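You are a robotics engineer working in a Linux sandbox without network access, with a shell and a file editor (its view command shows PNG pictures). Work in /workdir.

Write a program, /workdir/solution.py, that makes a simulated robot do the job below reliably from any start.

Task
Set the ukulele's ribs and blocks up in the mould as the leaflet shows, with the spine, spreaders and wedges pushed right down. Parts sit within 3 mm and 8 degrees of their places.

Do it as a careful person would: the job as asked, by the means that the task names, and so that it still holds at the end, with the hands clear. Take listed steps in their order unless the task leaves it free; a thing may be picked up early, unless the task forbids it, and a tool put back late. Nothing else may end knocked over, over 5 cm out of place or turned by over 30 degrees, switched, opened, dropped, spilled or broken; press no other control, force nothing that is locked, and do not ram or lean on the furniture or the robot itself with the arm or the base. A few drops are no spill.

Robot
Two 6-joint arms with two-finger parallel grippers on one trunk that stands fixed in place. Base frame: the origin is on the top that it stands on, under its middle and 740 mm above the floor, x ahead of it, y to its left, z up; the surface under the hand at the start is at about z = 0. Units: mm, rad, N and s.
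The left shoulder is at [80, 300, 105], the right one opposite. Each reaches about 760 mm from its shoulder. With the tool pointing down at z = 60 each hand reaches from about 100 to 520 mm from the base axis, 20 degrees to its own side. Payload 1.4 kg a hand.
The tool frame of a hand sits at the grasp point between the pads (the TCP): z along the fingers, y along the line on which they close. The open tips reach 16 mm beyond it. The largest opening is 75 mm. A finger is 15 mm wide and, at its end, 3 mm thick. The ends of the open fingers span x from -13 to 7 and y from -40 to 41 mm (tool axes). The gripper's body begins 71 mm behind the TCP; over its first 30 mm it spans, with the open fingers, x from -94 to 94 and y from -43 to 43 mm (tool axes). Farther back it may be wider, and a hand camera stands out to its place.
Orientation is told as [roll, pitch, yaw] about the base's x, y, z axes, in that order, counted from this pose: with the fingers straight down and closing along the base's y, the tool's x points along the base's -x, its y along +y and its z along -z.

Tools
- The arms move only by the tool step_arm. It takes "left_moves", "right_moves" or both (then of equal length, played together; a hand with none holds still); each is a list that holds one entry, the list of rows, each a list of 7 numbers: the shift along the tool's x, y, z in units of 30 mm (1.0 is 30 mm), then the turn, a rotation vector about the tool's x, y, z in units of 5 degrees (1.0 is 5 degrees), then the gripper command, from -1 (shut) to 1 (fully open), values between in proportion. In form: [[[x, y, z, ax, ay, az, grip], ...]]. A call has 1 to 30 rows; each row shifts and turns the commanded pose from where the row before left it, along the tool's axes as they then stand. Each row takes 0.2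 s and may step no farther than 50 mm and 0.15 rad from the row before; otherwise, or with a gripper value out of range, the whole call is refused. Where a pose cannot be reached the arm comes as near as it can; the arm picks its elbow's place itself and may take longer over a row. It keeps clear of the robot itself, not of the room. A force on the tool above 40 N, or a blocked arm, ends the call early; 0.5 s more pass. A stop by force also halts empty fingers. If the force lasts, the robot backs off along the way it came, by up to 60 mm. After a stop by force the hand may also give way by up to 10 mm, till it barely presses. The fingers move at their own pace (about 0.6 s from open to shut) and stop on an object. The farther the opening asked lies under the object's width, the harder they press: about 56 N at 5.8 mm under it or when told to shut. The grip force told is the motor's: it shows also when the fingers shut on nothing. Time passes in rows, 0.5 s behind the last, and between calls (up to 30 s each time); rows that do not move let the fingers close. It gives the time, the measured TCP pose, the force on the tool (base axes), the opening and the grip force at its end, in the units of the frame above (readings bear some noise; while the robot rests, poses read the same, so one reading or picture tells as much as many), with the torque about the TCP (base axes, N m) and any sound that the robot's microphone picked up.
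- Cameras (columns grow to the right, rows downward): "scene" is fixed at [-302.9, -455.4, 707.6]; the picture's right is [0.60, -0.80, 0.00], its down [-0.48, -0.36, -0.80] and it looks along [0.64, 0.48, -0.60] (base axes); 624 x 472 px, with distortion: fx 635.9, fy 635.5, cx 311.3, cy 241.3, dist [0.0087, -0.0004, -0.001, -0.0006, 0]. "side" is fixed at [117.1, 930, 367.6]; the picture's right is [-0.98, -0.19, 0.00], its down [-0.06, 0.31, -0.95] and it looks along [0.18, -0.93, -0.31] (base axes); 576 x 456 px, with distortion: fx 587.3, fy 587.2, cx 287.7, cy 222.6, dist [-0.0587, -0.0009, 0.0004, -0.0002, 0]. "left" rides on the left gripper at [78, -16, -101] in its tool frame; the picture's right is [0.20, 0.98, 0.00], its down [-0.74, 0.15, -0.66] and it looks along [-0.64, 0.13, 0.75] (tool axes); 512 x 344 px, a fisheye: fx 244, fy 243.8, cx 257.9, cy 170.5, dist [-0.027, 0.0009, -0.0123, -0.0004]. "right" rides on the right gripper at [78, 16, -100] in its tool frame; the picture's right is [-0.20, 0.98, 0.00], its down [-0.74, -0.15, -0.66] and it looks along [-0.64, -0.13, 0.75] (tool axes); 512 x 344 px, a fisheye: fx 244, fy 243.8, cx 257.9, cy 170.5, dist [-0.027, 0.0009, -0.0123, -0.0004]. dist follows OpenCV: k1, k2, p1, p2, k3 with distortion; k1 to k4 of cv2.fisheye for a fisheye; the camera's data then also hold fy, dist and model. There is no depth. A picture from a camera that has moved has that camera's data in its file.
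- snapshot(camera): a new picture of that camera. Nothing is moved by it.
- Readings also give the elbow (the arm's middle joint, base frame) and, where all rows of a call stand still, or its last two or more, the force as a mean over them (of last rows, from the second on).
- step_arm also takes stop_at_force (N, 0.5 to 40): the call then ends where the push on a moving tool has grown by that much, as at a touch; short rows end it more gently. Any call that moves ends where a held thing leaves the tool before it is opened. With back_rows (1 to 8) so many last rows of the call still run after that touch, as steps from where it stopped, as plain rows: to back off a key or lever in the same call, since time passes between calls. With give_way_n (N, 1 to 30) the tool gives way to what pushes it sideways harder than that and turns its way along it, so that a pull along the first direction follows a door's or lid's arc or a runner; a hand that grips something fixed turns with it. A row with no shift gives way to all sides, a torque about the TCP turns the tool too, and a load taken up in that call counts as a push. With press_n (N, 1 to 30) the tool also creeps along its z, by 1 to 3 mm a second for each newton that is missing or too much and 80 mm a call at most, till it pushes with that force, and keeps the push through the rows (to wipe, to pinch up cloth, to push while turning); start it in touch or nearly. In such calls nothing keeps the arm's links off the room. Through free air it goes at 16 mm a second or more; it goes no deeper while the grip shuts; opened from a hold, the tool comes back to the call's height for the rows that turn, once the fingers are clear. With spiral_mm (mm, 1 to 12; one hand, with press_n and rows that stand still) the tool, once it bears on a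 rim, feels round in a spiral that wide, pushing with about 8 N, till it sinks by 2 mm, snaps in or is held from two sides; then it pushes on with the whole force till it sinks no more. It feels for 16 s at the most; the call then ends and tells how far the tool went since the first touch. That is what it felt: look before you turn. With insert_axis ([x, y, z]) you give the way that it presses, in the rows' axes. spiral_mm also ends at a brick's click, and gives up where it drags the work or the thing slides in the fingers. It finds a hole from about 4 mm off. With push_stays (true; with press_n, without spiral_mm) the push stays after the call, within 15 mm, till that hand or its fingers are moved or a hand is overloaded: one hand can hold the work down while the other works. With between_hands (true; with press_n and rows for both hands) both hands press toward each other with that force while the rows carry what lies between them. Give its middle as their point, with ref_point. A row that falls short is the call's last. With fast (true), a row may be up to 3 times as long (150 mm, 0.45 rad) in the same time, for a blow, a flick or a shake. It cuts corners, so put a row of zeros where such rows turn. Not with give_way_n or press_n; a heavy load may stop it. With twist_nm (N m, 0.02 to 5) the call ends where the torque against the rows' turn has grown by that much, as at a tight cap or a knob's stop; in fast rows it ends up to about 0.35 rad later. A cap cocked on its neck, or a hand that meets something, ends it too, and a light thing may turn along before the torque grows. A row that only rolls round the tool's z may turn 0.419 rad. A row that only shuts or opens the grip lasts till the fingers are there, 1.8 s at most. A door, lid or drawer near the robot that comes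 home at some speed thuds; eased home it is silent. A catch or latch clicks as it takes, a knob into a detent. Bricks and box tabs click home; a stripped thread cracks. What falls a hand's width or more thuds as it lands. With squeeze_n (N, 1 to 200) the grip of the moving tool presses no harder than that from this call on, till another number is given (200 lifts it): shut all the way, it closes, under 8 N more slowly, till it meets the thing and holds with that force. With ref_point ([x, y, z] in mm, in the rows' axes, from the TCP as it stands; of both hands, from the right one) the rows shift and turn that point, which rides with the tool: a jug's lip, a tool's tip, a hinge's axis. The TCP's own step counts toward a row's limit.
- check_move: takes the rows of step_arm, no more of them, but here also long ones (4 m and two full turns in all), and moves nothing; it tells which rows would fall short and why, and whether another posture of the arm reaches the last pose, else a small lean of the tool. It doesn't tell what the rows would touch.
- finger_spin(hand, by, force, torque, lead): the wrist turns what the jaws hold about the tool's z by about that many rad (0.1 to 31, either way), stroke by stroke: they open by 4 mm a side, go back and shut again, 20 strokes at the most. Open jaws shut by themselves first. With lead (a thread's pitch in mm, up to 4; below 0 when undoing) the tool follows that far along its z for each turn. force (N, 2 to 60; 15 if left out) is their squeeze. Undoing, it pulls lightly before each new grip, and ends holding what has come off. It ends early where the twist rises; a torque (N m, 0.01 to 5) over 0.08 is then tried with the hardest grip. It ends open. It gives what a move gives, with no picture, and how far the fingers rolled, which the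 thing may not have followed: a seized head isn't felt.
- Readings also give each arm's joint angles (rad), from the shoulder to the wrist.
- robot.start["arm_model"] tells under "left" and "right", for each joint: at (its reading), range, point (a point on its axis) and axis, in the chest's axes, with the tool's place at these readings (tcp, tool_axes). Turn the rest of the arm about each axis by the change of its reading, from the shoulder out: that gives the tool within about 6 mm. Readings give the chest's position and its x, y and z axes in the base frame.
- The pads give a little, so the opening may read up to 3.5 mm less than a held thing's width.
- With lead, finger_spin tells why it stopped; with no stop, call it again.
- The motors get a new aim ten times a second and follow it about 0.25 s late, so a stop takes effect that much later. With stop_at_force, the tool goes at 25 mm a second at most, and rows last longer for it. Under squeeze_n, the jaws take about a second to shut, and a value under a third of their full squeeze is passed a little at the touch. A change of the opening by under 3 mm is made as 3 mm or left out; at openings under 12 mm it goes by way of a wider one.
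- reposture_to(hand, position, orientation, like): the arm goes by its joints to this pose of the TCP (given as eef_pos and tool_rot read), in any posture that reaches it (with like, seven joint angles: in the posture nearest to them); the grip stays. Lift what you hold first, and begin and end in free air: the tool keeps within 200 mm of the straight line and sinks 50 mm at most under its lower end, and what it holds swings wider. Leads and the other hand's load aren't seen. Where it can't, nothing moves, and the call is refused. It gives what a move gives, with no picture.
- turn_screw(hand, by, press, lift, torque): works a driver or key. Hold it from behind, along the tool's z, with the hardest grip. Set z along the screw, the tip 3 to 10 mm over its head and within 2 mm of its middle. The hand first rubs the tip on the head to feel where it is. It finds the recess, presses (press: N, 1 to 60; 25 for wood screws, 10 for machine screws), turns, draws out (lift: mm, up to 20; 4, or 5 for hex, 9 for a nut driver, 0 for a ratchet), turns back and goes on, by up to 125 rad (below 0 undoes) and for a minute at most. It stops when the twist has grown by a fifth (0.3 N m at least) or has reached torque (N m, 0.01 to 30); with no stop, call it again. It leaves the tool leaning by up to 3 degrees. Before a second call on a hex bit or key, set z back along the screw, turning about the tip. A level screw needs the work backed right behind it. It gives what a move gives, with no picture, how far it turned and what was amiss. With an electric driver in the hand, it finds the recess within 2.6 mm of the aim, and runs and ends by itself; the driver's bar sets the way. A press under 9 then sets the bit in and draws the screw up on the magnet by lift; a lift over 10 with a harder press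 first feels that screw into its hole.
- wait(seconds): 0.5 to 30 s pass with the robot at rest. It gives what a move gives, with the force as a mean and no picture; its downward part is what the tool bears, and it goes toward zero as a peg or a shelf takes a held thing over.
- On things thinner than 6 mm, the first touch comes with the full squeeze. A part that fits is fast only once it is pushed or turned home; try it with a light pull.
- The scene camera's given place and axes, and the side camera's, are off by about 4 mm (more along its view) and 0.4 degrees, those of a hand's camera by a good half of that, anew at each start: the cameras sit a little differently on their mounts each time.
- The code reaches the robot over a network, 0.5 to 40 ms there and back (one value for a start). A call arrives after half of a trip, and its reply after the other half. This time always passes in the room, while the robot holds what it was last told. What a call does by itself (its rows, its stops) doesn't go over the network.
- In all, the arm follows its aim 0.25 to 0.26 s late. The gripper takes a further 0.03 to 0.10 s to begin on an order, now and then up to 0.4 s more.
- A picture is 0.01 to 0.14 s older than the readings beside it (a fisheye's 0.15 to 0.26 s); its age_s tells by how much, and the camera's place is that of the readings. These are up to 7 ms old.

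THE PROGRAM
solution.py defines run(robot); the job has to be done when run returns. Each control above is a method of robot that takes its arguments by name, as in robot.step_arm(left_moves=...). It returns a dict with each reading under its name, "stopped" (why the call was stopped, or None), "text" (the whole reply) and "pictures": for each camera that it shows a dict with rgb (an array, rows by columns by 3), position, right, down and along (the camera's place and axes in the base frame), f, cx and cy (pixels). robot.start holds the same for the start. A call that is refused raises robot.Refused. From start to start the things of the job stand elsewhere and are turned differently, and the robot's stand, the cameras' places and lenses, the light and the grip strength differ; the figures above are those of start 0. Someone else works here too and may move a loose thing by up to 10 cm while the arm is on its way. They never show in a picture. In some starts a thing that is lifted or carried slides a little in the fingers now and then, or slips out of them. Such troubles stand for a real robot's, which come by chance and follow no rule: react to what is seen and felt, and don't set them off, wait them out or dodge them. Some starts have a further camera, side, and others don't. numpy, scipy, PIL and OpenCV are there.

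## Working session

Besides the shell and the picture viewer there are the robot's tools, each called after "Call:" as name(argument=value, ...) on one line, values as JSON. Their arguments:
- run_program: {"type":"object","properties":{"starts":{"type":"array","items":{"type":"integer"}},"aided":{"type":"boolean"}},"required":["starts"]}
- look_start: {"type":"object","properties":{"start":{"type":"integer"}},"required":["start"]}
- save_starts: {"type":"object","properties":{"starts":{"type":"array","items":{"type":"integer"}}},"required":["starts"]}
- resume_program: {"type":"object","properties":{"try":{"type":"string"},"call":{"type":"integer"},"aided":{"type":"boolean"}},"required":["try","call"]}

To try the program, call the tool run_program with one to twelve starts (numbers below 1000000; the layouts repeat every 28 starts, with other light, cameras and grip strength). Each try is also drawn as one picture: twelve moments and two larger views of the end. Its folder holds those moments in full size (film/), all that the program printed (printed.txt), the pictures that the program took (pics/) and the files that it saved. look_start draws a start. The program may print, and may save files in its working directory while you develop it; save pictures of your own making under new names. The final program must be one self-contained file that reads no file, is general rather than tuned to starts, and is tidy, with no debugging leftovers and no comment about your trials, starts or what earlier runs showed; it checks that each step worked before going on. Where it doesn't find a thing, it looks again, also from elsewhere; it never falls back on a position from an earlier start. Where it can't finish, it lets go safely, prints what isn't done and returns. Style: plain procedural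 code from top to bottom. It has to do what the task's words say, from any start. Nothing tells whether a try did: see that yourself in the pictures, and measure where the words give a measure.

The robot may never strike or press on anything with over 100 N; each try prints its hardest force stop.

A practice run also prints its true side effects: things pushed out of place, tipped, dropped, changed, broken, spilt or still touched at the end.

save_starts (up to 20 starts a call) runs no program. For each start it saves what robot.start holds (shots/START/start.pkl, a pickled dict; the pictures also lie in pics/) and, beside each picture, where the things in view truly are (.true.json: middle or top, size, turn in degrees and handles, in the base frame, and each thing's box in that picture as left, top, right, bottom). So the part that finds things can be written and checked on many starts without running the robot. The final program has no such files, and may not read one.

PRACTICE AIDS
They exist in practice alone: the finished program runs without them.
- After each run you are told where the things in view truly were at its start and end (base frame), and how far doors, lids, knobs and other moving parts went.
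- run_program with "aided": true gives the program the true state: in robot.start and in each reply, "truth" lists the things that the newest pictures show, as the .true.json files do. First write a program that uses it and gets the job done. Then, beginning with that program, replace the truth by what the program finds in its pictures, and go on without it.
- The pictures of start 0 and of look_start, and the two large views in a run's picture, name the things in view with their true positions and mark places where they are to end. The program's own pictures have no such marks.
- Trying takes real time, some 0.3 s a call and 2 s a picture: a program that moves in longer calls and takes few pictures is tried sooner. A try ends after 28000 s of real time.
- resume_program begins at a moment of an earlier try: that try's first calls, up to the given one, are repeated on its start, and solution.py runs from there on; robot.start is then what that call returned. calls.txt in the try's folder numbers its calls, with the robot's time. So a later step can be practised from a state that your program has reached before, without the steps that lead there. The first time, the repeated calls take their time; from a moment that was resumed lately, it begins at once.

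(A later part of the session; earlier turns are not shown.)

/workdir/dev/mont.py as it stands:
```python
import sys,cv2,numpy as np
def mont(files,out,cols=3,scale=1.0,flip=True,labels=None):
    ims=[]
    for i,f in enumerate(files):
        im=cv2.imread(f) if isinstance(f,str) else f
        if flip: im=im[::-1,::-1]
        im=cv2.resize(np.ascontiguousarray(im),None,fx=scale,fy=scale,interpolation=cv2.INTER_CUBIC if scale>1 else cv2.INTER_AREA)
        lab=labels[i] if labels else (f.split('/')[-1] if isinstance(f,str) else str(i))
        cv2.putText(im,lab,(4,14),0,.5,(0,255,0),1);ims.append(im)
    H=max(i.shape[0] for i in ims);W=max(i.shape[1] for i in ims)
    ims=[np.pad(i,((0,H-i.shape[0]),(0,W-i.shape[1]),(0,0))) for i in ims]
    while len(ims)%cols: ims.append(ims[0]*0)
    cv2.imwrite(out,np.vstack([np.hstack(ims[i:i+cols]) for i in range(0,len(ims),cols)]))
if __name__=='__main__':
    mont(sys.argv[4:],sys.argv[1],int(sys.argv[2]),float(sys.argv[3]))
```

View /workdir/v/a.png

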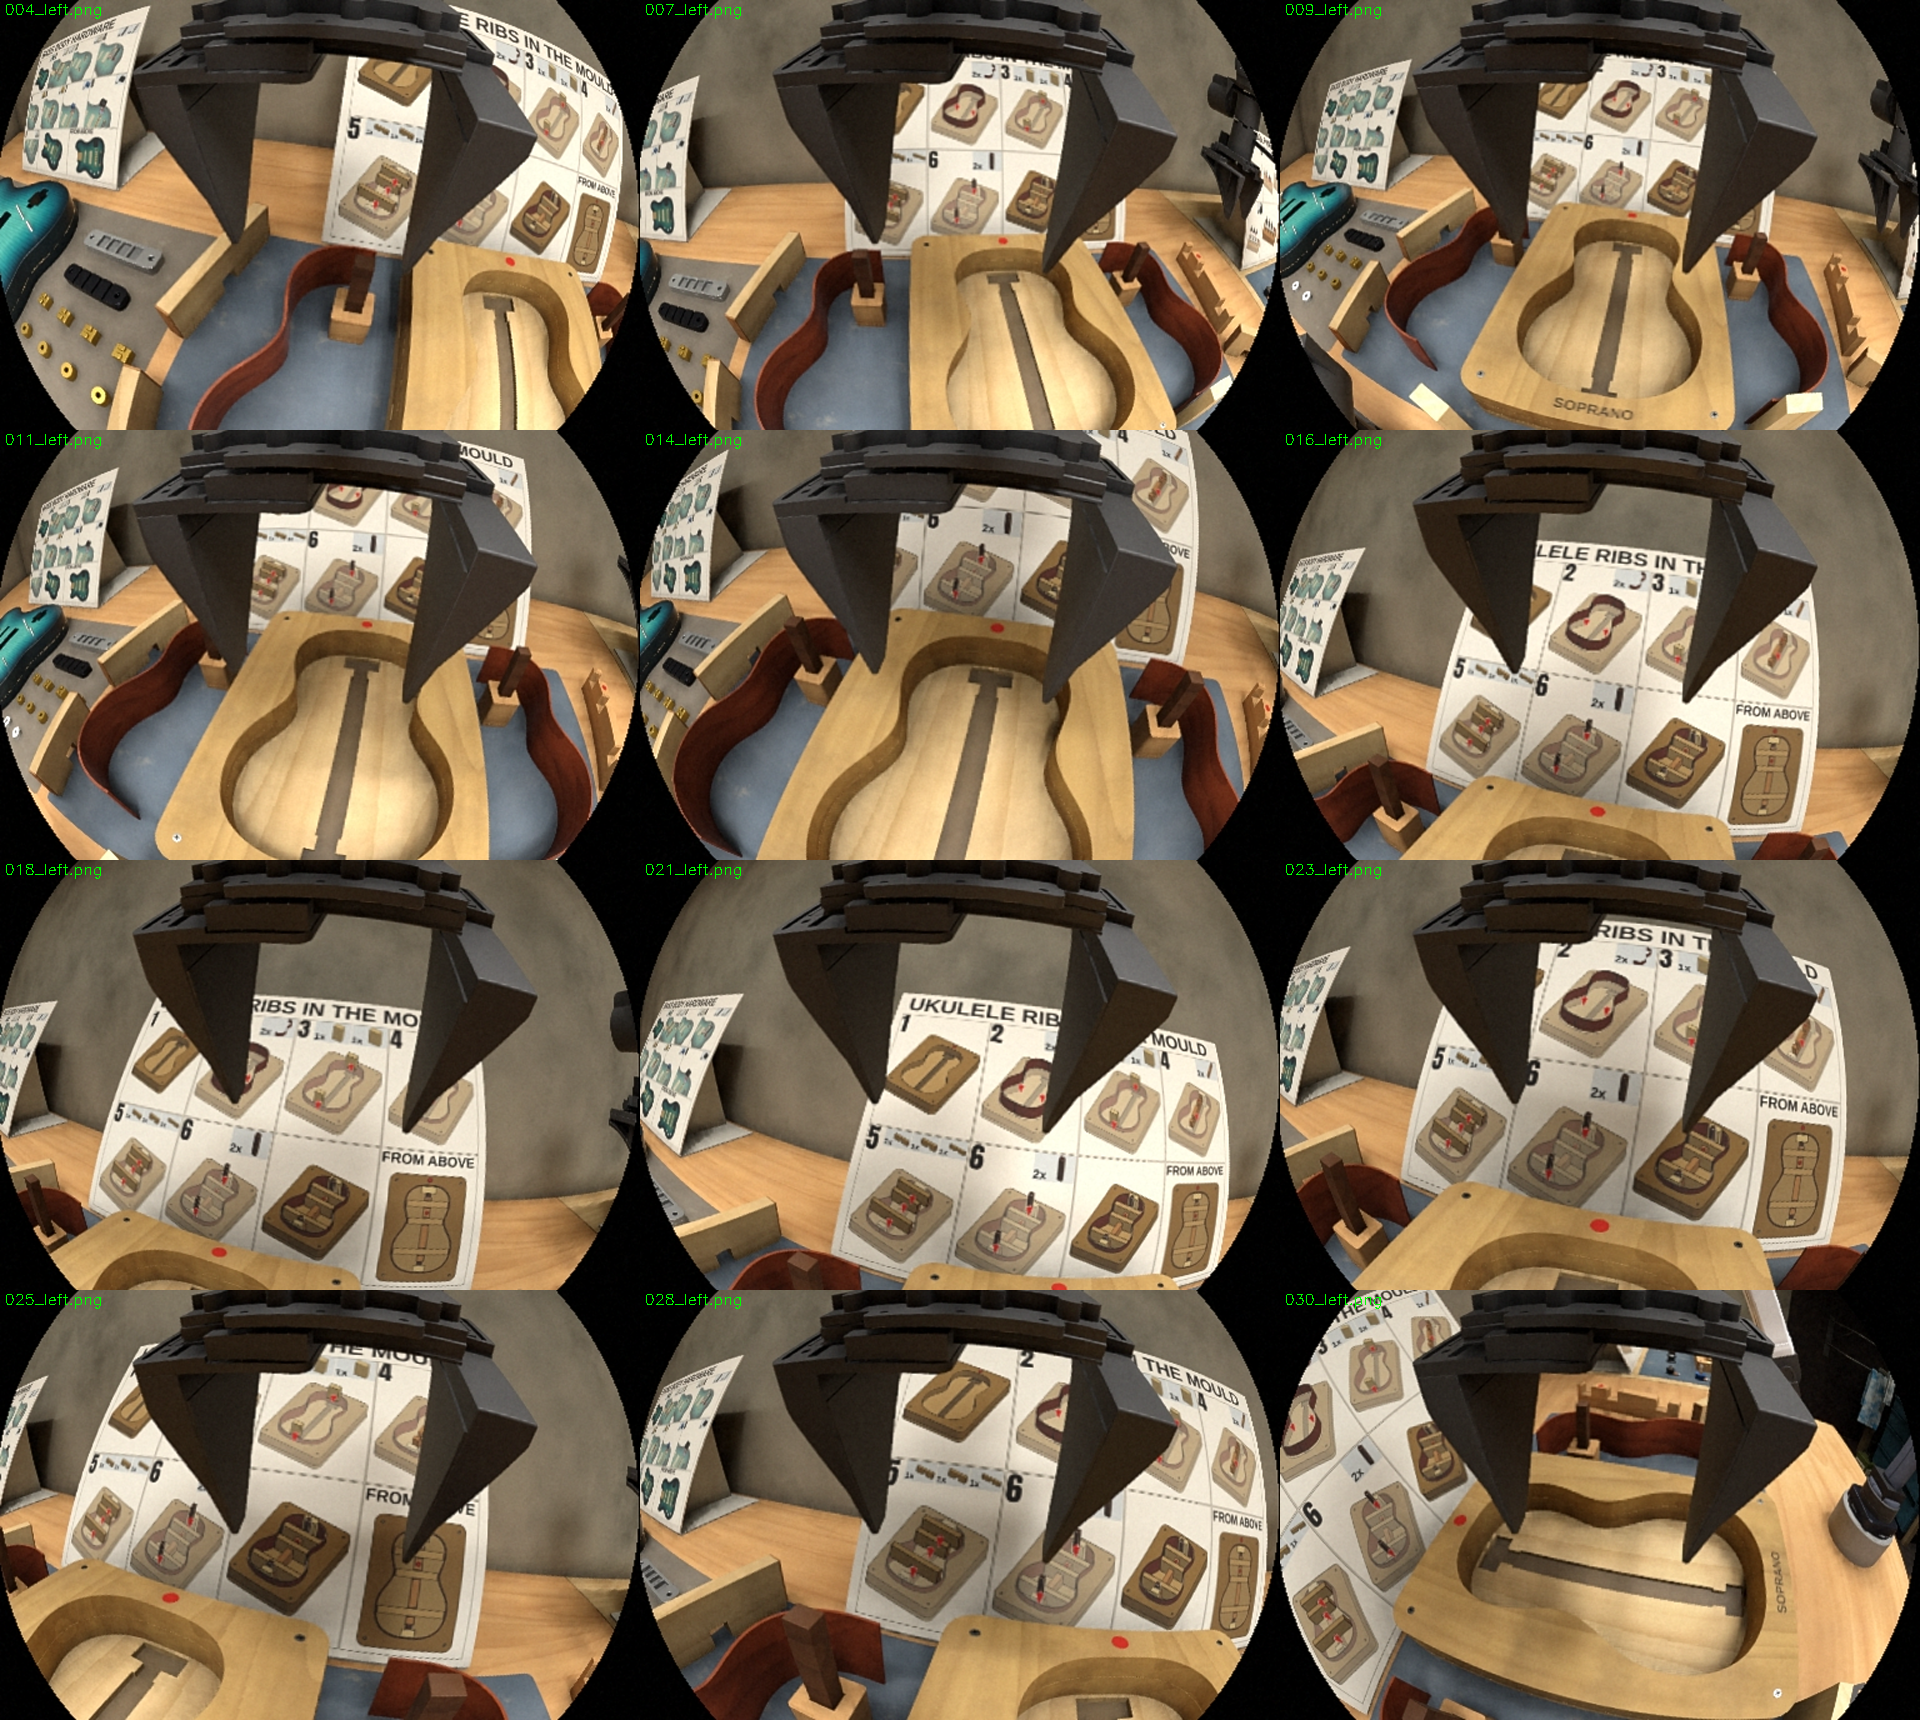

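View /workdir/v/b.png

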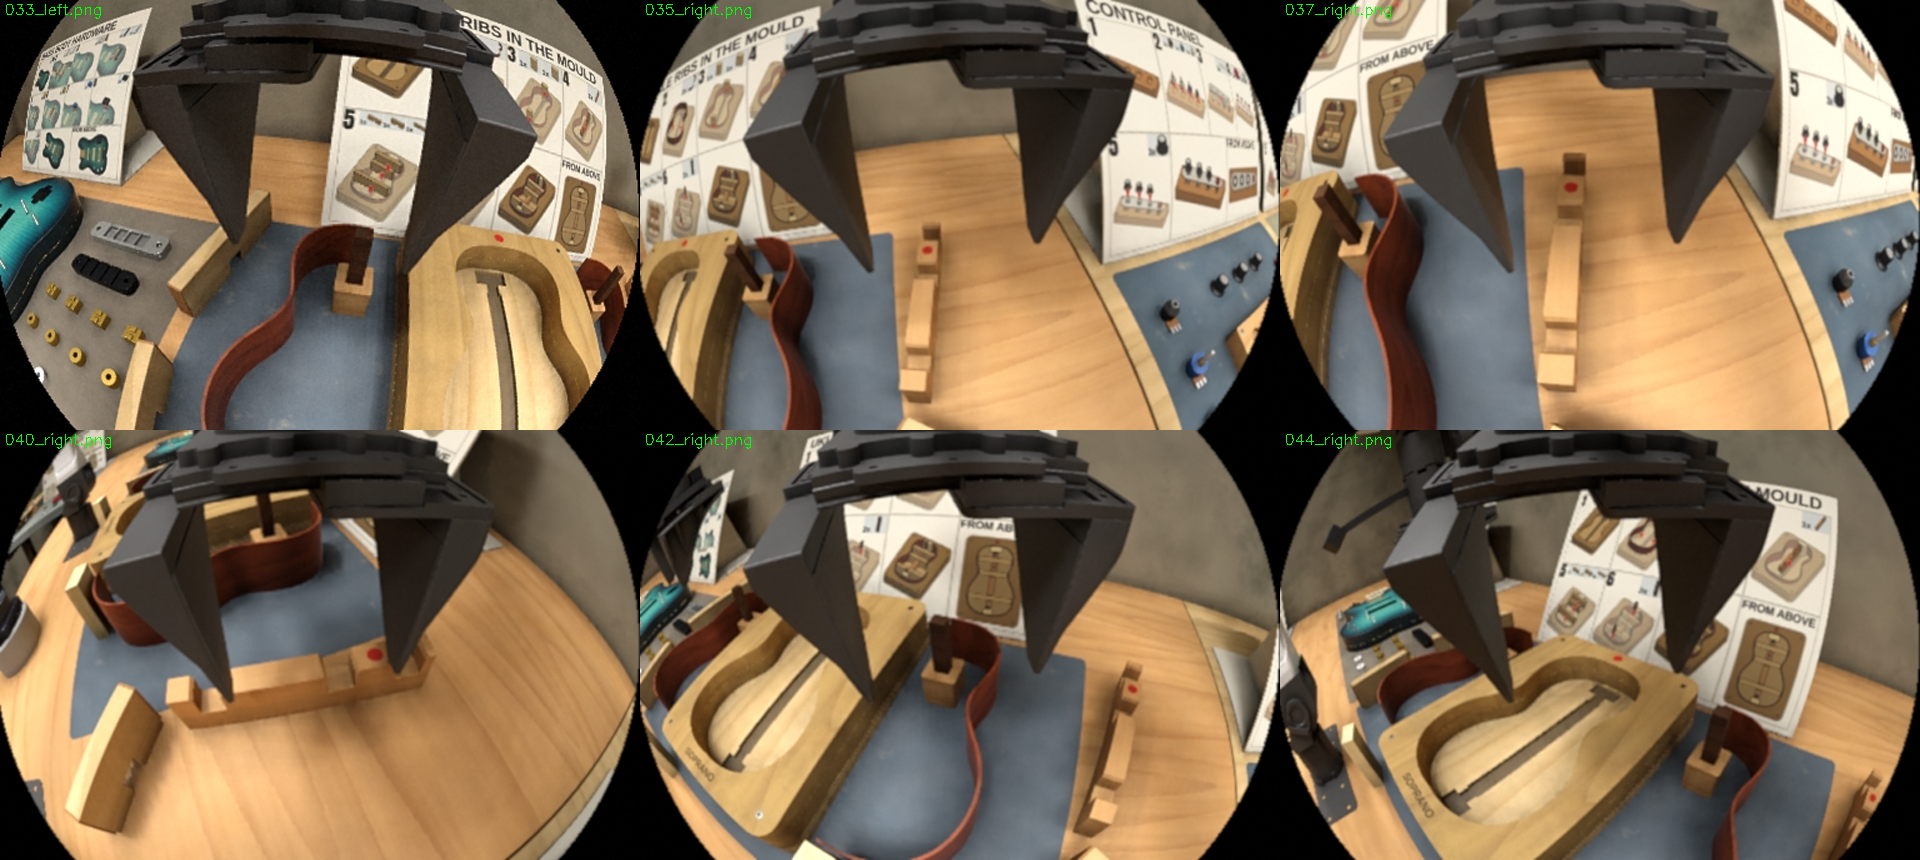

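```bash
cd /workdir; python3 -c "
import cv2,numpy as np
def c(f,x0,y0,x1,y1,s):
    im=cv2.imread('runs/003_start0/pics/'+f)[::-1,::-1]
    return cv2.resize(np.ascontiguousarray(im[y0:y1,x0:x1]),None,fx=s,fy=s,interpolation=cv2.INTER_CUBIC)
a=c('025_left.png',90,130,390,300,5)
b=c('040_right.png',50,160,350,330,5)
cv2.imwrite('v/a.png',np.vstack([a,b]))
"
```

```text
(no output)
```

View /workdir/v/a.png

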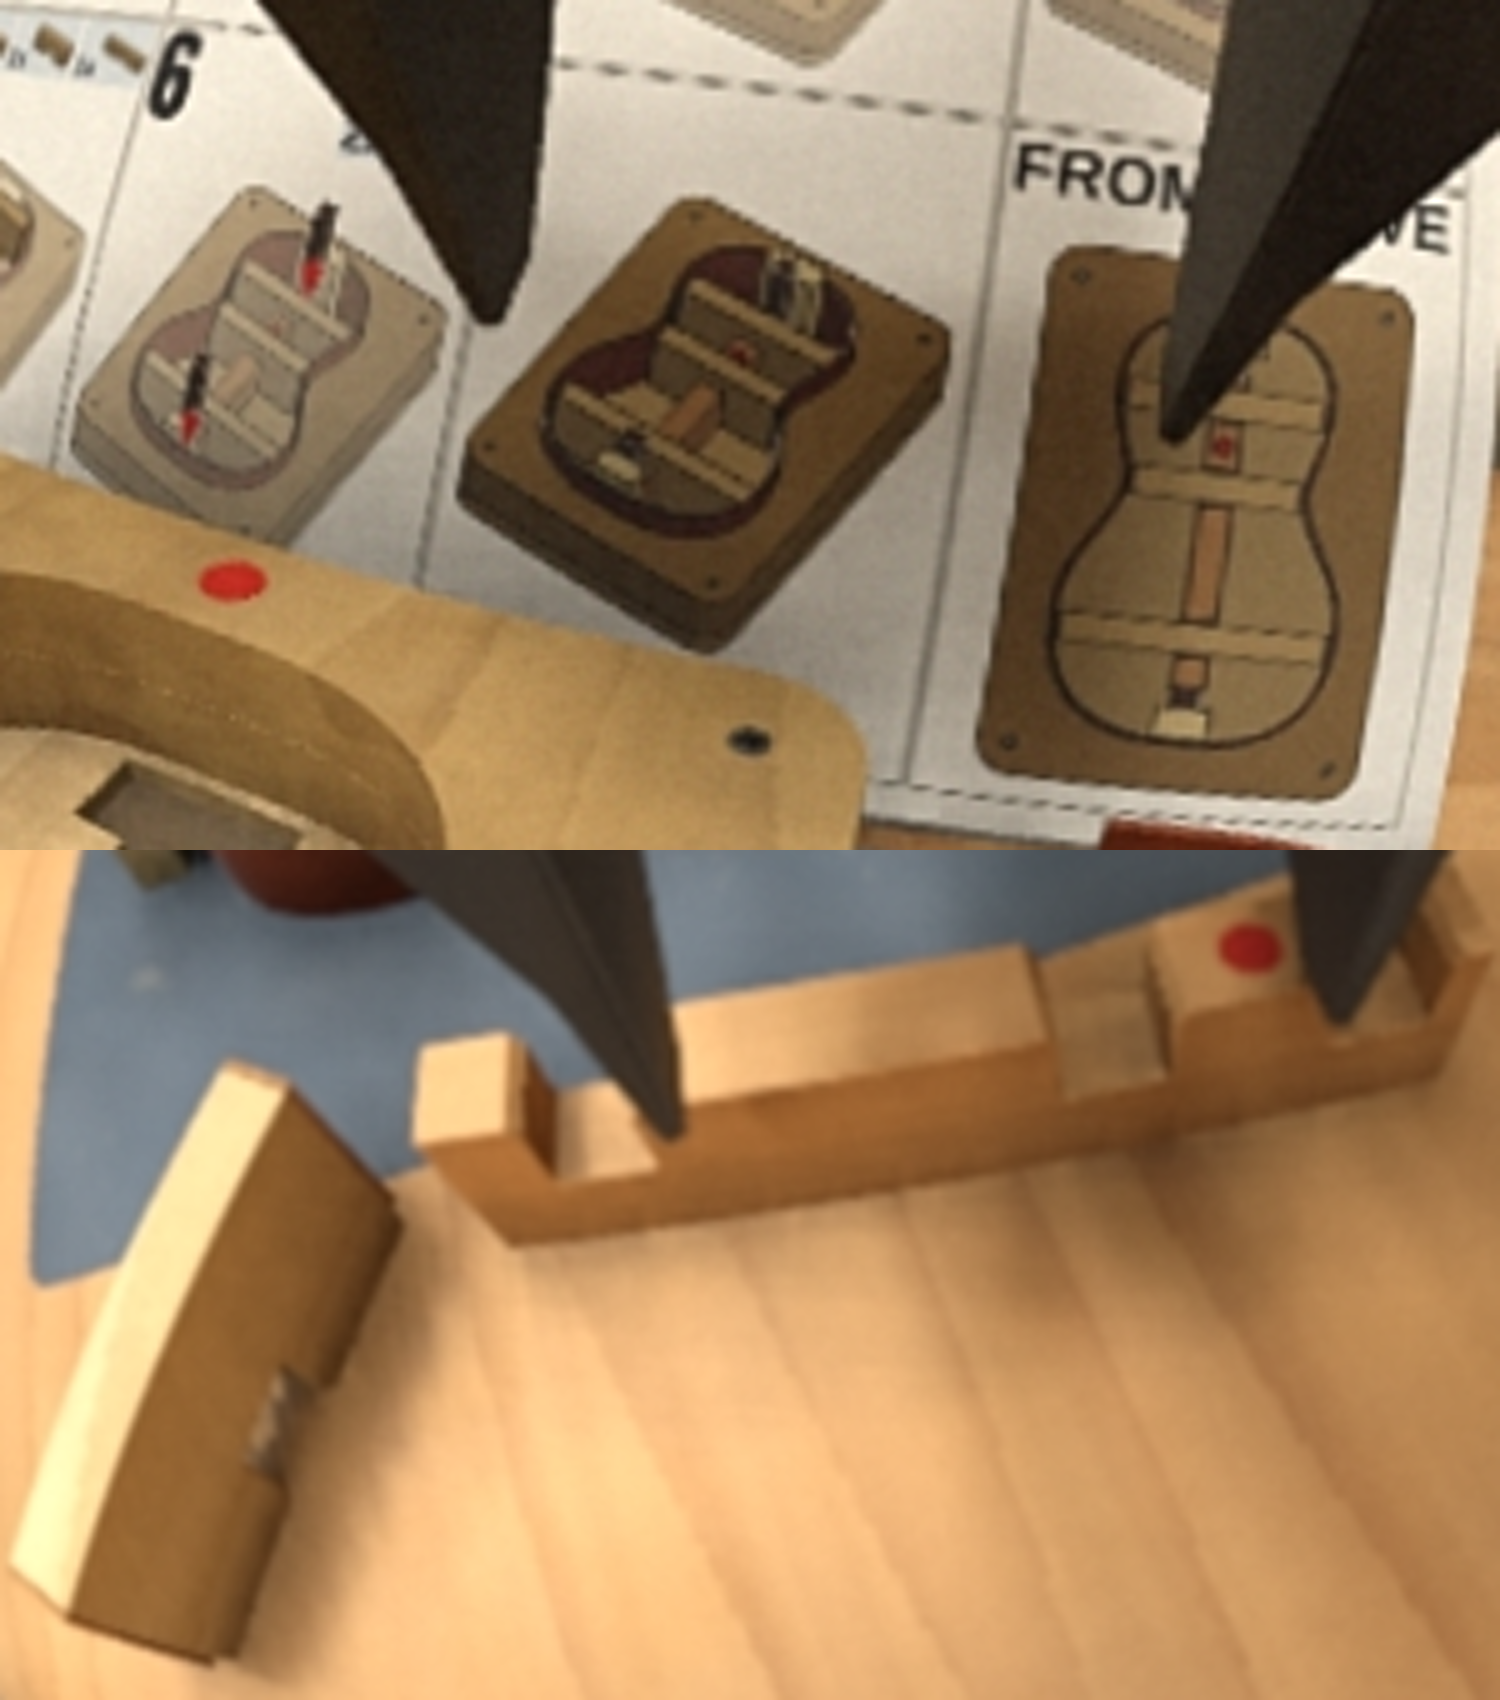

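```bash
cd /workdir/dev; cat > cam0.py <<'E'
import numpy as np, cv2, pickle, json, glob
from scipy.spatial.transform import Rotation as Rot
np.set_printoptions(precision=2,suppress=True,linewidth=200)
def mk(R,p):
    T=np.eye(4);T[:3,:3]=R;T[:3,3]=p;return T
def camT(p):
    U,_,V=np.linalg.svd(np.array([p['right'],p['down'],p['along']]).T)
    return mk(U@V,p['position'])
def proj(p,T,X):
    c=(X-T[:3,3])@T[:3,:3]; k=p['dist']
    x,y,z=c[...,0],c[...,1],c[...,2]
    if p['model']=='fisheye':
        r=np.hypot(x,y)+1e-9; t=np.arctan2(r,z); t2=np.minimum(t*t,1.7)
        s=t*(1+t2*(k[0]+t2*(k[1]+t2*(k[2]+t2*k[3]))))/r
        u,v=x*s,y*s
    else:
        x,y=x/z,y/z; r2=x*x+y*y; s=1+r2*(k[0]+r2*(k[1]+r2*k[4]))
        u=x*s+2*k[2]*x*y+k[3]*(r2+2*x*x); v=y*s+k[2]*(r2+2*y*y)+2*k[3]*x*y
    return np.stack([p['f']*u+p['cx'],p['fy']*v+p['cy']],-1)
def ray(p,T,uv):
    K=np.array([[p['f'],0,p['cx']],[0,p['fy'],p['cy']],[0,0,1]]);uv=np.asarray(uv,float).reshape(-1,1,2)
    n=(cv2.fisheye.undistortPoints(uv,K,np.array(p['dist'])) if p['model']=='fisheye' else cv2.undistortPoints(uv,K,np.array(p['dist']))).reshape(-1,2)
    d=np.c_[n,np.ones(len(n))];d/=np.linalg.norm(d,axis=1)[:,None]
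    return d@T[:3,:3].T
def ortho(p,T,z,x0,x1,y0,y1,res=.5,img=None):
    xs=np.arange(x1,x0,-res);ys=np.arange(y1,y0,-res)
    X=np.stack(np.broadcast_arrays(xs[:,None],ys[None,:],z),-1).astype(float)
    uv=proj(p,T,X).astype(np.float32)
    return cv2.remap(p['rgb'] if img is None else img,uv[...,0],uv[...,1],cv2.INTER_CUBIC)
def start(s): return pickle.load(open(f'/workdir/shots/{s}/start.pkl','rb'))
def truth(s):
    seen={}
    for f in sorted(glob.glob(f'/workdir/shots/{s%28}/pics/*.true.json')):
        for t in json.load(open(f))['things']: seen[(t['name'],tuple(t['centre']))]=t
    return list(seen.values())
def mouldxy(s):
    w=np.array([t['centre'] for t in truth(s) if 'wedge' in t['name']]).mean(0)
    return np.array([w[0]-65,w[1],0])
E
cat > t1.py <<'E'
from cam0 import *
A=np.zeros((3,3));b=np.zeros(3);obs=[]
for s in range(28):
    d=start(s);m=mouldxy(s)
    for c in('scene','side'):
        p=d['pictures'][c];T=camT(p);T[:3,3]-=m
        im=p['rgb'].astype(float)
        red=(im[...,0]-im[...,1]*1.8)
        u=proj(p,T,np.array([135,0,50.]));u0,v0=np.round(u).astype(int)
        if not(12<u0<im.shape[1]-12 and 12<v0<im.shape[0]-12):continue
        w=np.clip(red[v0-10:v0+11,u0-10:u0+11]-50,0,None)
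        if w.sum()<60:continue
        yy,xx=np.mgrid[-10:11,-10:11];uv=np.array([u0+(w*xx).sum()/w.sum(),v0+(w*yy).sum()/w.sum()])
        r=ray(p,T,uv)[0];obs.append((T[:3,3],r))
wts=np.ones(len(obs))
for it in range(10):
    A=sum(w*(np.eye(3)-np.outer(r,r)) for w,(o,r) in zip(wts,obs));b=sum(w*(np.eye(3)-np.outer(r,r))@o for w,(o,r) in zip(wts,obs))
    X=np.linalg.solve(A,b);e=np.array([np.linalg.norm(np.cross(X-o,r)) for o,r in obs]);wts=1/(1+(e/8)**2)
print(len(obs),X,np.sort(e))
ims=[]
for s in (0,1,5,16):
    p=start(s)['pictures']['scene'];T=camT(p);T[:3,3]-=mouldxy(s)
    ims.append(ortho(p,T,X[2],-175,175,-120,120,.6))
cv2.imwrite('../v/a.png',np.hstack(ims)[...,::-1])
E
python3 t1.py
```

```text
16 [128.33   0.18  54.76] [ 2.2   2.24  2.52  3.43  3.9   4.36  4.62  5.76  7.45  7.66  8.59  9.02  9.05 10.21 13.08 14.03]
```

View /workdir/v/a.png

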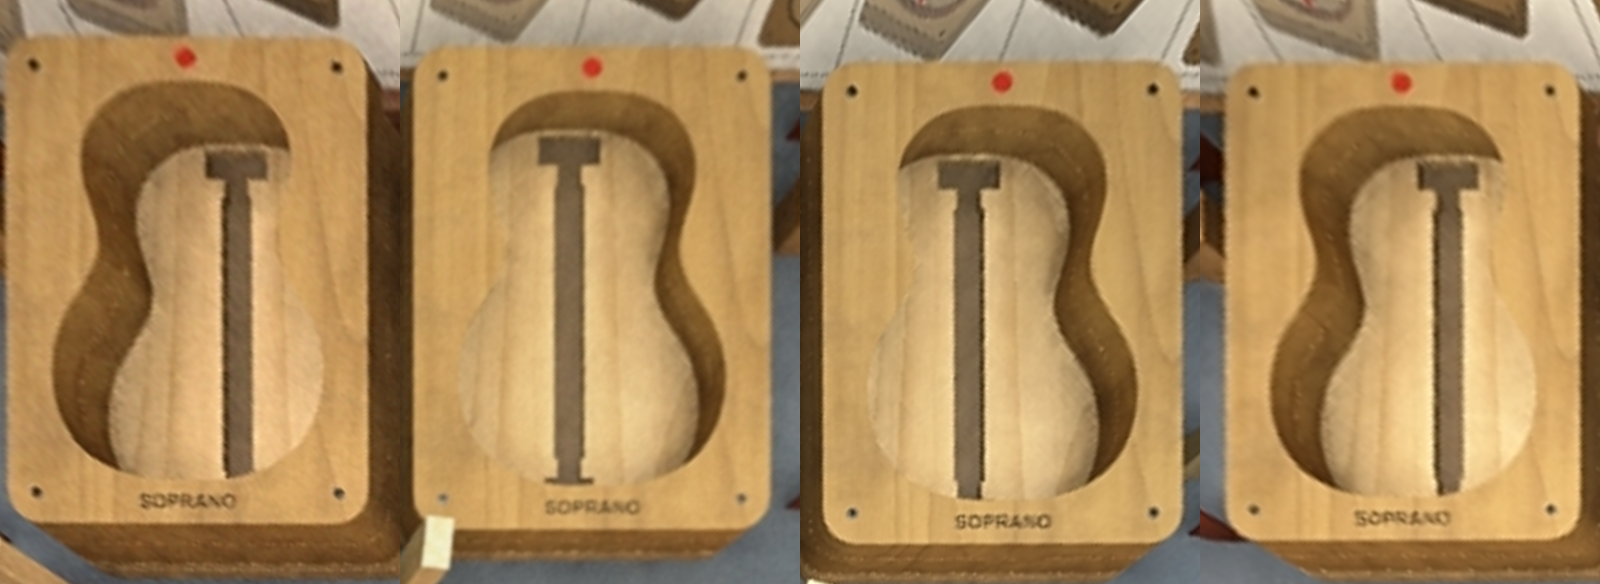

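```bash
cd /workdir/dev; cat > edge0.py <<'E'
from cam0 import *
from scipy.interpolate import CubicSpline
def unit(v): return v/(np.linalg.norm(v,axis=-1,keepdims=True)+1e-12)
def app(T,X): return X@T[:3,:3].T+T[:3,3]
def inv(T): return mk(T[:3,:3].T,-T[:3,:3].T@T[:3,3])
def twist(v,c=np.zeros(3)):
    R=Rot.from_rotvec(v[3:]).as_matrix(); return mk(R,v[:3]+c-R@c)
def prep(p):
    if 'lab' not in p:
        f=p['rgb'].astype(np.float32)
        l=np.log(f+25)*100
        p['lab']=np.ascontiguousarray(np.stack([l.mean(-1),1.2*(l[...,0]-l[...,1]),.8*(l[...,1]-l[...,2])],-1))
        g=cv2.GaussianBlur(f,(0,0),1)
        dark=((g.max(-1)<95)&(g.max(-1)-g.min(-1)<24)).astype(np.uint8)
        dark=cv2.morphologyEx(dark,cv2.MORPH_OPEN,np.ones((3,3)))
        n,lb,st,_=cv2.connectedComponentsWithStats(dark)
        big=np.isin(lb,[i for i in range(1,n) if st[i,4]>400]).astype(np.uint8)
        p['mask']=cv2.dilate(big,np.ones((9,9)))>0
        p['mask'][:3]=p['mask'][-3:]=True;p['mask'][:,:3]=p['mask'][:,-3:]=True
    return p
def hidden(X,eye,quads,eps=.8):
    if len(quads)==0: return np.zeros(len(X),bool)
    q=(quads-eye).astype(np.float32);d=(X-eye).astype(np.float32)
    n=np.cross(q[:,2]-q[:,0],q[:,3]-q[:,1]);n=unit(n);h=(n*q[:,0]).sum(1);sg=np.sign(h)[:,None]
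    hit=(d@(n*sg).T)>np.abs(h)+eps*.3
    for i in range(4): hit&=(d@(np.cross(q[:,i],q[:,(i+1)%4])*sg).T)>=0
    return hit.any(1)
def profiles(p,uv,nrm,L,step=.5):
    d=np.arange(-L,L+.01,step);t=np.c_[-nrm[:,1],nrm[:,0]]
    acc=0
    for o in(-1.2,0,1.2):
        g=(uv[:,None]+nrm[:,None]*d[None,:,None]+o*t[:,None]).astype(np.float32)
        acc=acc+cv2.remap(p['lab'],g[...,0],g[...,1],cv2.INTER_CUBIC,borderMode=cv2.BORDER_REPLICATE)
    gr=(acc[:,2:]-acc[:,:-2])/(6*step)
    return d[1:-1],np.linalg.norm(gr,axis=-1)
def screen(p,T,X,tan):
    uv=proj(p,T,X);t=proj(p,T,X+.3*tan)-uv;ln=np.linalg.norm(t,axis=1)/.3;t=unit(t)
    return uv,np.c_[t[:,1],-t[:,0]],ln
def inview(p,T,X,uv):
    H,W=p['rgb'].shape[:2]
    c=(X-T[:3,3])@T[:3,:3]
    ok=(uv[:,0]>0)&(uv[:,0]<W-1)&(uv[:,1]>0)&(uv[:,1]<H-1)&(unit(c)[:,2]>.45)
    i=np.clip(np.round(uv).astype(int),0,[W-1,H-1])
    return ok&~p['mask'][i[:,1],i[:,0]]
def peaks(p,uv,nrm,sig):
    d,g=profiles(p,uv,nrm,max(3,2.5*sig)+1)
    a,b,c=g[:,:-2],g[:,1:-1],g[:,2:]
    pk=(b>=a)&(b>c)
    pos=d[1:-1]+.25*(a-c)/np.minimum(a-2*b+c,-1e-6)
    st=b*b/(b*b+25)
    sc=np.where(pk,st*np.exp(-.5*np.minimum((pos/sig)**2,50)),0)
    k=sc.argmax(1);i=np.arange(len(uv))
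    return np.where(sc[i,k]>0,pos[i,k],0),sc[i,k]
def respmaps(p,blur):
    l=cv2.GaussianBlur(p['lab'],(0,0),.8)
    gx=cv2.Sobel(l,-1,1,0)/8;gy=cv2.Sobel(l,-1,0,1)/8
    xx,xy,yy=(gx*gx).sum(-1),(gx*gy).sum(-1),(gy*gy).sum(-1);out=[]
    for a in np.arange(12)*np.pi/12:
        c,s=np.cos(a),np.sin(a);e=c*c*xx+2*c*s*xy+s*s*yy;tot=xx+yy
        r=(e/(tot+1e-3))**6*tot/(tot+16)*~p['mask']
        r=cv2.dilate(r.astype(np.float32),np.ones((3,3)))
        out.append(cv2.GaussianBlur(r,(0,0),blur))
    return np.array(out)
def coarse(p,T,shape,span=9,step=1.):
    R=respmaps(p,2);H,W=R.shape[1:]
    X,tan,quads=shape['pts'],shape['tan'],shape['quads']
    v=~hidden(X,T[:3,3],quads);X,tan=X[v][::3],tan[v][::3]
    best=(-1,T)
    g=np.radians(np.arange(-span,span+.01,step))
    for roll in np.radians([-6,-3,0,3,6]):
        T1=T@twist(np.array([0,0,0,0,0,roll]))
        uv,n,ln=screen(p,T1,X,tan);b=np.round(np.arctan2(n[:,1],n[:,0])/(np.pi/12)).astype(int)%12
        w=np.array([[a,c,0] for a in g for c in g]);Rs=Rot.from_rotvec(w).as_matrix()
        c=((X-T1[:3,3])@T1[:3,:3])@Rs
        u=np.round(proj(p,np.eye(4),c)).astype(int)
        s=R[b[None],np.clip(u[...,1],0,H-1),np.clip(u[...,0],0,W-1)]*(unit(c)[...,2]>.4)
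        s=s.sum(1);k=s.argmax()
        if s[k]>best[0]:best=(s[k],T1@mk(Rs[k],np.zeros(3)))
    return best[1]
def match(p,T,shape,sig,occ=None):
    X,tan=shape['pts'],shape['tan']
    uv,n,ln=screen(p,T,X,tan)
    i=np.flatnonzero(inview(p,T,X,uv))
    i=i[~hidden(X[i],T[:3,3],shape['quads'] if occ is None else occ)]
    if len(i)==0:return i,uv[i],n[i],np.zeros(0),np.zeros(0)
    off,w=peaks(p,uv[i],n[i],sig)
    return i,uv[i]+n[i]*off[:,None],n[i],w*np.minimum(1,ln[i]),off
def fitcam(p,T,shape,sigs=(5,4,3,2,2,1.5,1,1,.8),prior=(20,.2)):
    T0=T
    for sig in sigs:
        i,tg,n,w,off=match(p,T,shape,sig);X=shape['pts'][i]
        f=lambda v:((proj(p,T@twist(v),X)-tg)*n).sum(1)
        r=f(np.zeros(6));e=np.array([.1]*3+[1e-3]*3)
        J=np.array([(f(np.eye(6)[k]*e[k])-r)/e[k] for k in range(6)]).T
        D=inv(T0)@T;dv=np.r_[D[:3,3],Rot.from_matrix(D[:3,:3]).as_rotvec()];P=np.diag(1/np.repeat(prior,3)**2.)
        H=J.T@(J*w[:,None])/sig**2
        T=T@twist(-np.linalg.solve(H+P,J.T@(w*r)/sig**2+P@dv))
    return T,len(i),w.sum()/max(1,len(i)),np.sqrt((w*off**2).sum()/(w.sum()+1e-9))
def draw(p,T,shapes,s=2,crop=None,flip=True):
    im=cv2.resize(p['rgb'][...,::-1],None,fx=s,fy=s,interpolation=cv2.INTER_CUBIC)
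    occ=np.concatenate([h['quads'] for h in shapes])
    for h in shapes:
        uv=proj(p,T,h['pts']);v=inview(p,T,h['pts'],uv)&~hidden(h['pts'],T[:3,3],occ)
        for u in np.round((uv[v]+.5)*s-.5).astype(int): cv2.circle(im,(int(u[0]),int(u[1])),1 if s>2 else 0,(255,255,0),-1)
    if flip: im=im[::-1,::-1]
    if crop: im=im[int(crop[1]*s):int(crop[3]*s),int(crop[0]*s):int(crop[2]*s)]
    return np.ascontiguousarray(im)
def line(P,closed=False,n=None,sp=2.5):
    """samples on a polyline; n fixes the count per segment"""
    P=np.asarray(P,float)
    if closed:P=np.r_[P,P[:1]]
    pts=[];tan=[]
    for k,(a,b) in enumerate(zip(P[:-1],P[1:])):
        m=max(1,int(round(np.linalg.norm(b-a)/sp))) if n is None else (n[k] if hasattr(n,'__len__') else n)
        if m==0: continue
        pts.append(a+(b-a)*((np.arange(m)+.5)/m)[:,None]);tan.append(np.tile(unit(b-a),(m,1)))
    return np.concatenate(pts),np.concatenate(tan)
def at(P,z): return np.c_[P,np.full(len(P),z)]
def walls(P,z0,z1,closed=True):
    Q=np.roll(P,-1,0)
    q=np.stack([at(P,z0),at(Q,z0),at(Q,z1),at(P,z1)],1)
    return q if closed else q[:-1]
def shape(lines,quads): return dict(pts=np.concatenate([l[0] for l in lines]),tan=np.concatenate([l[1] for l in lines]),quads=np.concatenate(quads))
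def moved(h,T): return dict(h,pts=app(T,h['pts']),tan=h['tan']@T[:3,:3].T,quads=app(T,h['quads']))
def join(hs): return {k:np.concatenate([h[k] for h in hs]) for k in('pts','tan','quads')}
E
cat > mould0.py <<'E'
from edge0 import *
ANG=np.radians([0,8,16,24,32,42,54,66,78,90,102,114,126,138,150,160,170,180])
P0=dict(top=52.,floor=14.,L=145.,W=107.5,rc=20.,dot=132.,dotr=6.,g0=117.,g1=99.,g2=87.,g3=-87.,g4=-101.,g5=-117.,w0=19.3,w1=7.3,w2=9.3,w3=7.3,w4=15.3)
hx=np.array([[119,0],[117,22],[108,43],[92,57],[68,62.5],[45,58],[20,51],[0,56],[-20,69],[-40,78],[-58,81],[-80,75],[-100,58],[-113,35],[-119,0]],float)
a=np.arctan2(hx[:,1],hx[:,0]);r=np.hypot(*hx.T)
for i,v in enumerate(CubicSpline(a,r,bc_type='clamped')(ANG)):P0[f'r{i}']=float(v)
TH=np.radians(np.r_[np.arange(0,40,1.5),np.arange(40,140,2.5),np.arange(140,180,1.6),180])
def half(P):
    r=CubicSpline(ANG,[P[f'r{i}'] for i in range(len(ANG))],bc_type='clamped')(TH)
    return np.c_[r*np.cos(TH),r*np.sin(TH)]
def mould(P):
    h=half(P);cav=np.r_[h,h[-2:0:-1]*[1,-1]]
    out=[];a=np.linspace(0,np.pi/2,9)
    for k,(sx,sy) in enumerate([(1,1),(-1,1),(-1,-1),(1,-1)]):
        out+=list(np.c_[sx*(P['L']-P['rc'])+P['rc']*np.cos(a+k*np.pi/2),sy*(P['W']-P['rc'])+P['rc']*np.sin(a+k*np.pi/2)])
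    out=np.array(out);no=([1]*8+[70]+[1]*8+[50])*2
    g=[]
    for i in range(5): g+=[(P[f'g{i}'],P[f'w{i}']),(P[f'g{i+1}'],P[f'w{i}'])]
    g=np.array(g);g=np.r_[g,g[::-1]*[1,-1]];ng=[8,5,5,1,60,1,5,4,8,14,8,4,5,1,60,1,5,5,8,16]
    a=np.arange(16)*np.pi/8;dot=np.c_[P['dot']+P['dotr']*np.cos(a),P['dotr']*np.sin(a)]
    L=[line(at(cav,P['top']),True,1),line(at(cav,P['floor']),True,1),line(at(out,P['top']),True,no),line(at(g,P['floor']),True,ng),line(at(dot,P['top']),True,1),line(at(out,0),True,no)]
    s=shape(L,[walls(cav,P['floor']-1,P['top']),walls(out,0,P['top'])])
    s['grp']=np.concatenate([np.full(len(l[0]),i) for i,l in enumerate(L)])
    return s
E
cat > t2.py <<'E'
from mould0 import *
from mont import mont
log=pickle.load(open('../runs/003_start0/log.pkl','rb'))
M=mould(P0);m=mouldxy(0);ims=[]
for h,r,s in log[1:]:
    p=prep(s['pictures'][h]);T0=camT(p);T0[:3,3]-=m
    T=coarse(p,T0,M);T,n,q,e=fitcam(p,T,M)
    print(h,n,round(q,2),round(e,2),T[:3,3]-T0[:3,3],np.degrees(Rot.from_matrix(T[:3,:3]@T0[:3,:3].T).as_rotvec()))
    ims.append(draw(p,T,[M],2,flip=False))
mont([ims[i] for i in(2,4,11,17)],'../v/a.png',2,1)
E
time python3 t2.py
```

```text
left 507 0.46 0.46 [-9.95 -5.72  2.73] [ 1.44 -0.11  1.47]
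left 678 0.38 0.48 [-6.92 -1.78 -3.44] [ 1.48 -0.14  1.28]
left 948 0.38 0.43 [ 4.82  2.79 -4.57] [1.9  0.36 0.38]
left 811 0.43 0.48 [-2.2   1.35 -5.46] [ 1.99 -0.23  0.66]
left 634 0.47 0.56 [-4.86  1.46 -4.36] [ 1.56 -0.46  0.42]
left 252 0.64 0.35 [ 0.23  5.57 -6.09] [0.77 0.2  0.3 ]
left 181 0.68 0.31 [ 0.67  6.92 -5.21] [ 1.23  0.24 -0.02]
left 260 0.28 0.59 [ 3.17 11.27  3.14] [ 3.19 10.35 -7.98]
left 267 0.65 0.41 [ 2.11  5.08 -4.52] [0.79 0.22 0.22]
left 335 0.56 0.52 [-2.93  7.05 -3.34] [ 0.44 -0.48 -0.85]
left 243 0.6 0.44 [-1.18 -1.71 -2.69] [1.15 0.58 1.74]
left 828 0.51 0.49 [ 0.52 -0.52  0.12] [1.91 0.35 1.04]
left 551 0.46 0.44 [-9.96 -4.98  4.06] [1.64 0.1  1.11]
right 421 0.32 0.4 [-18.07   2.24   3.87] [-1.3  -0.38 -0.4 ]
right 397 0.21 0.6 [ 6.35 -2.52  9.17] [4.36 4.11 5.64]
right 271 0.2 0.45 [  3.47 -15.67   9.54] [-0.43  0.78 -0.06]
right 710 0.38 0.49 [11.09 -5.41  7.36] [-2.25  1.68  2.47]
right 864 0.36 0.53 [ 7.58 -4.18  2.58] [-2.59  0.62  1.24]
real	0m3.924s
user	0m6.463s
sys	0m0.420s
```

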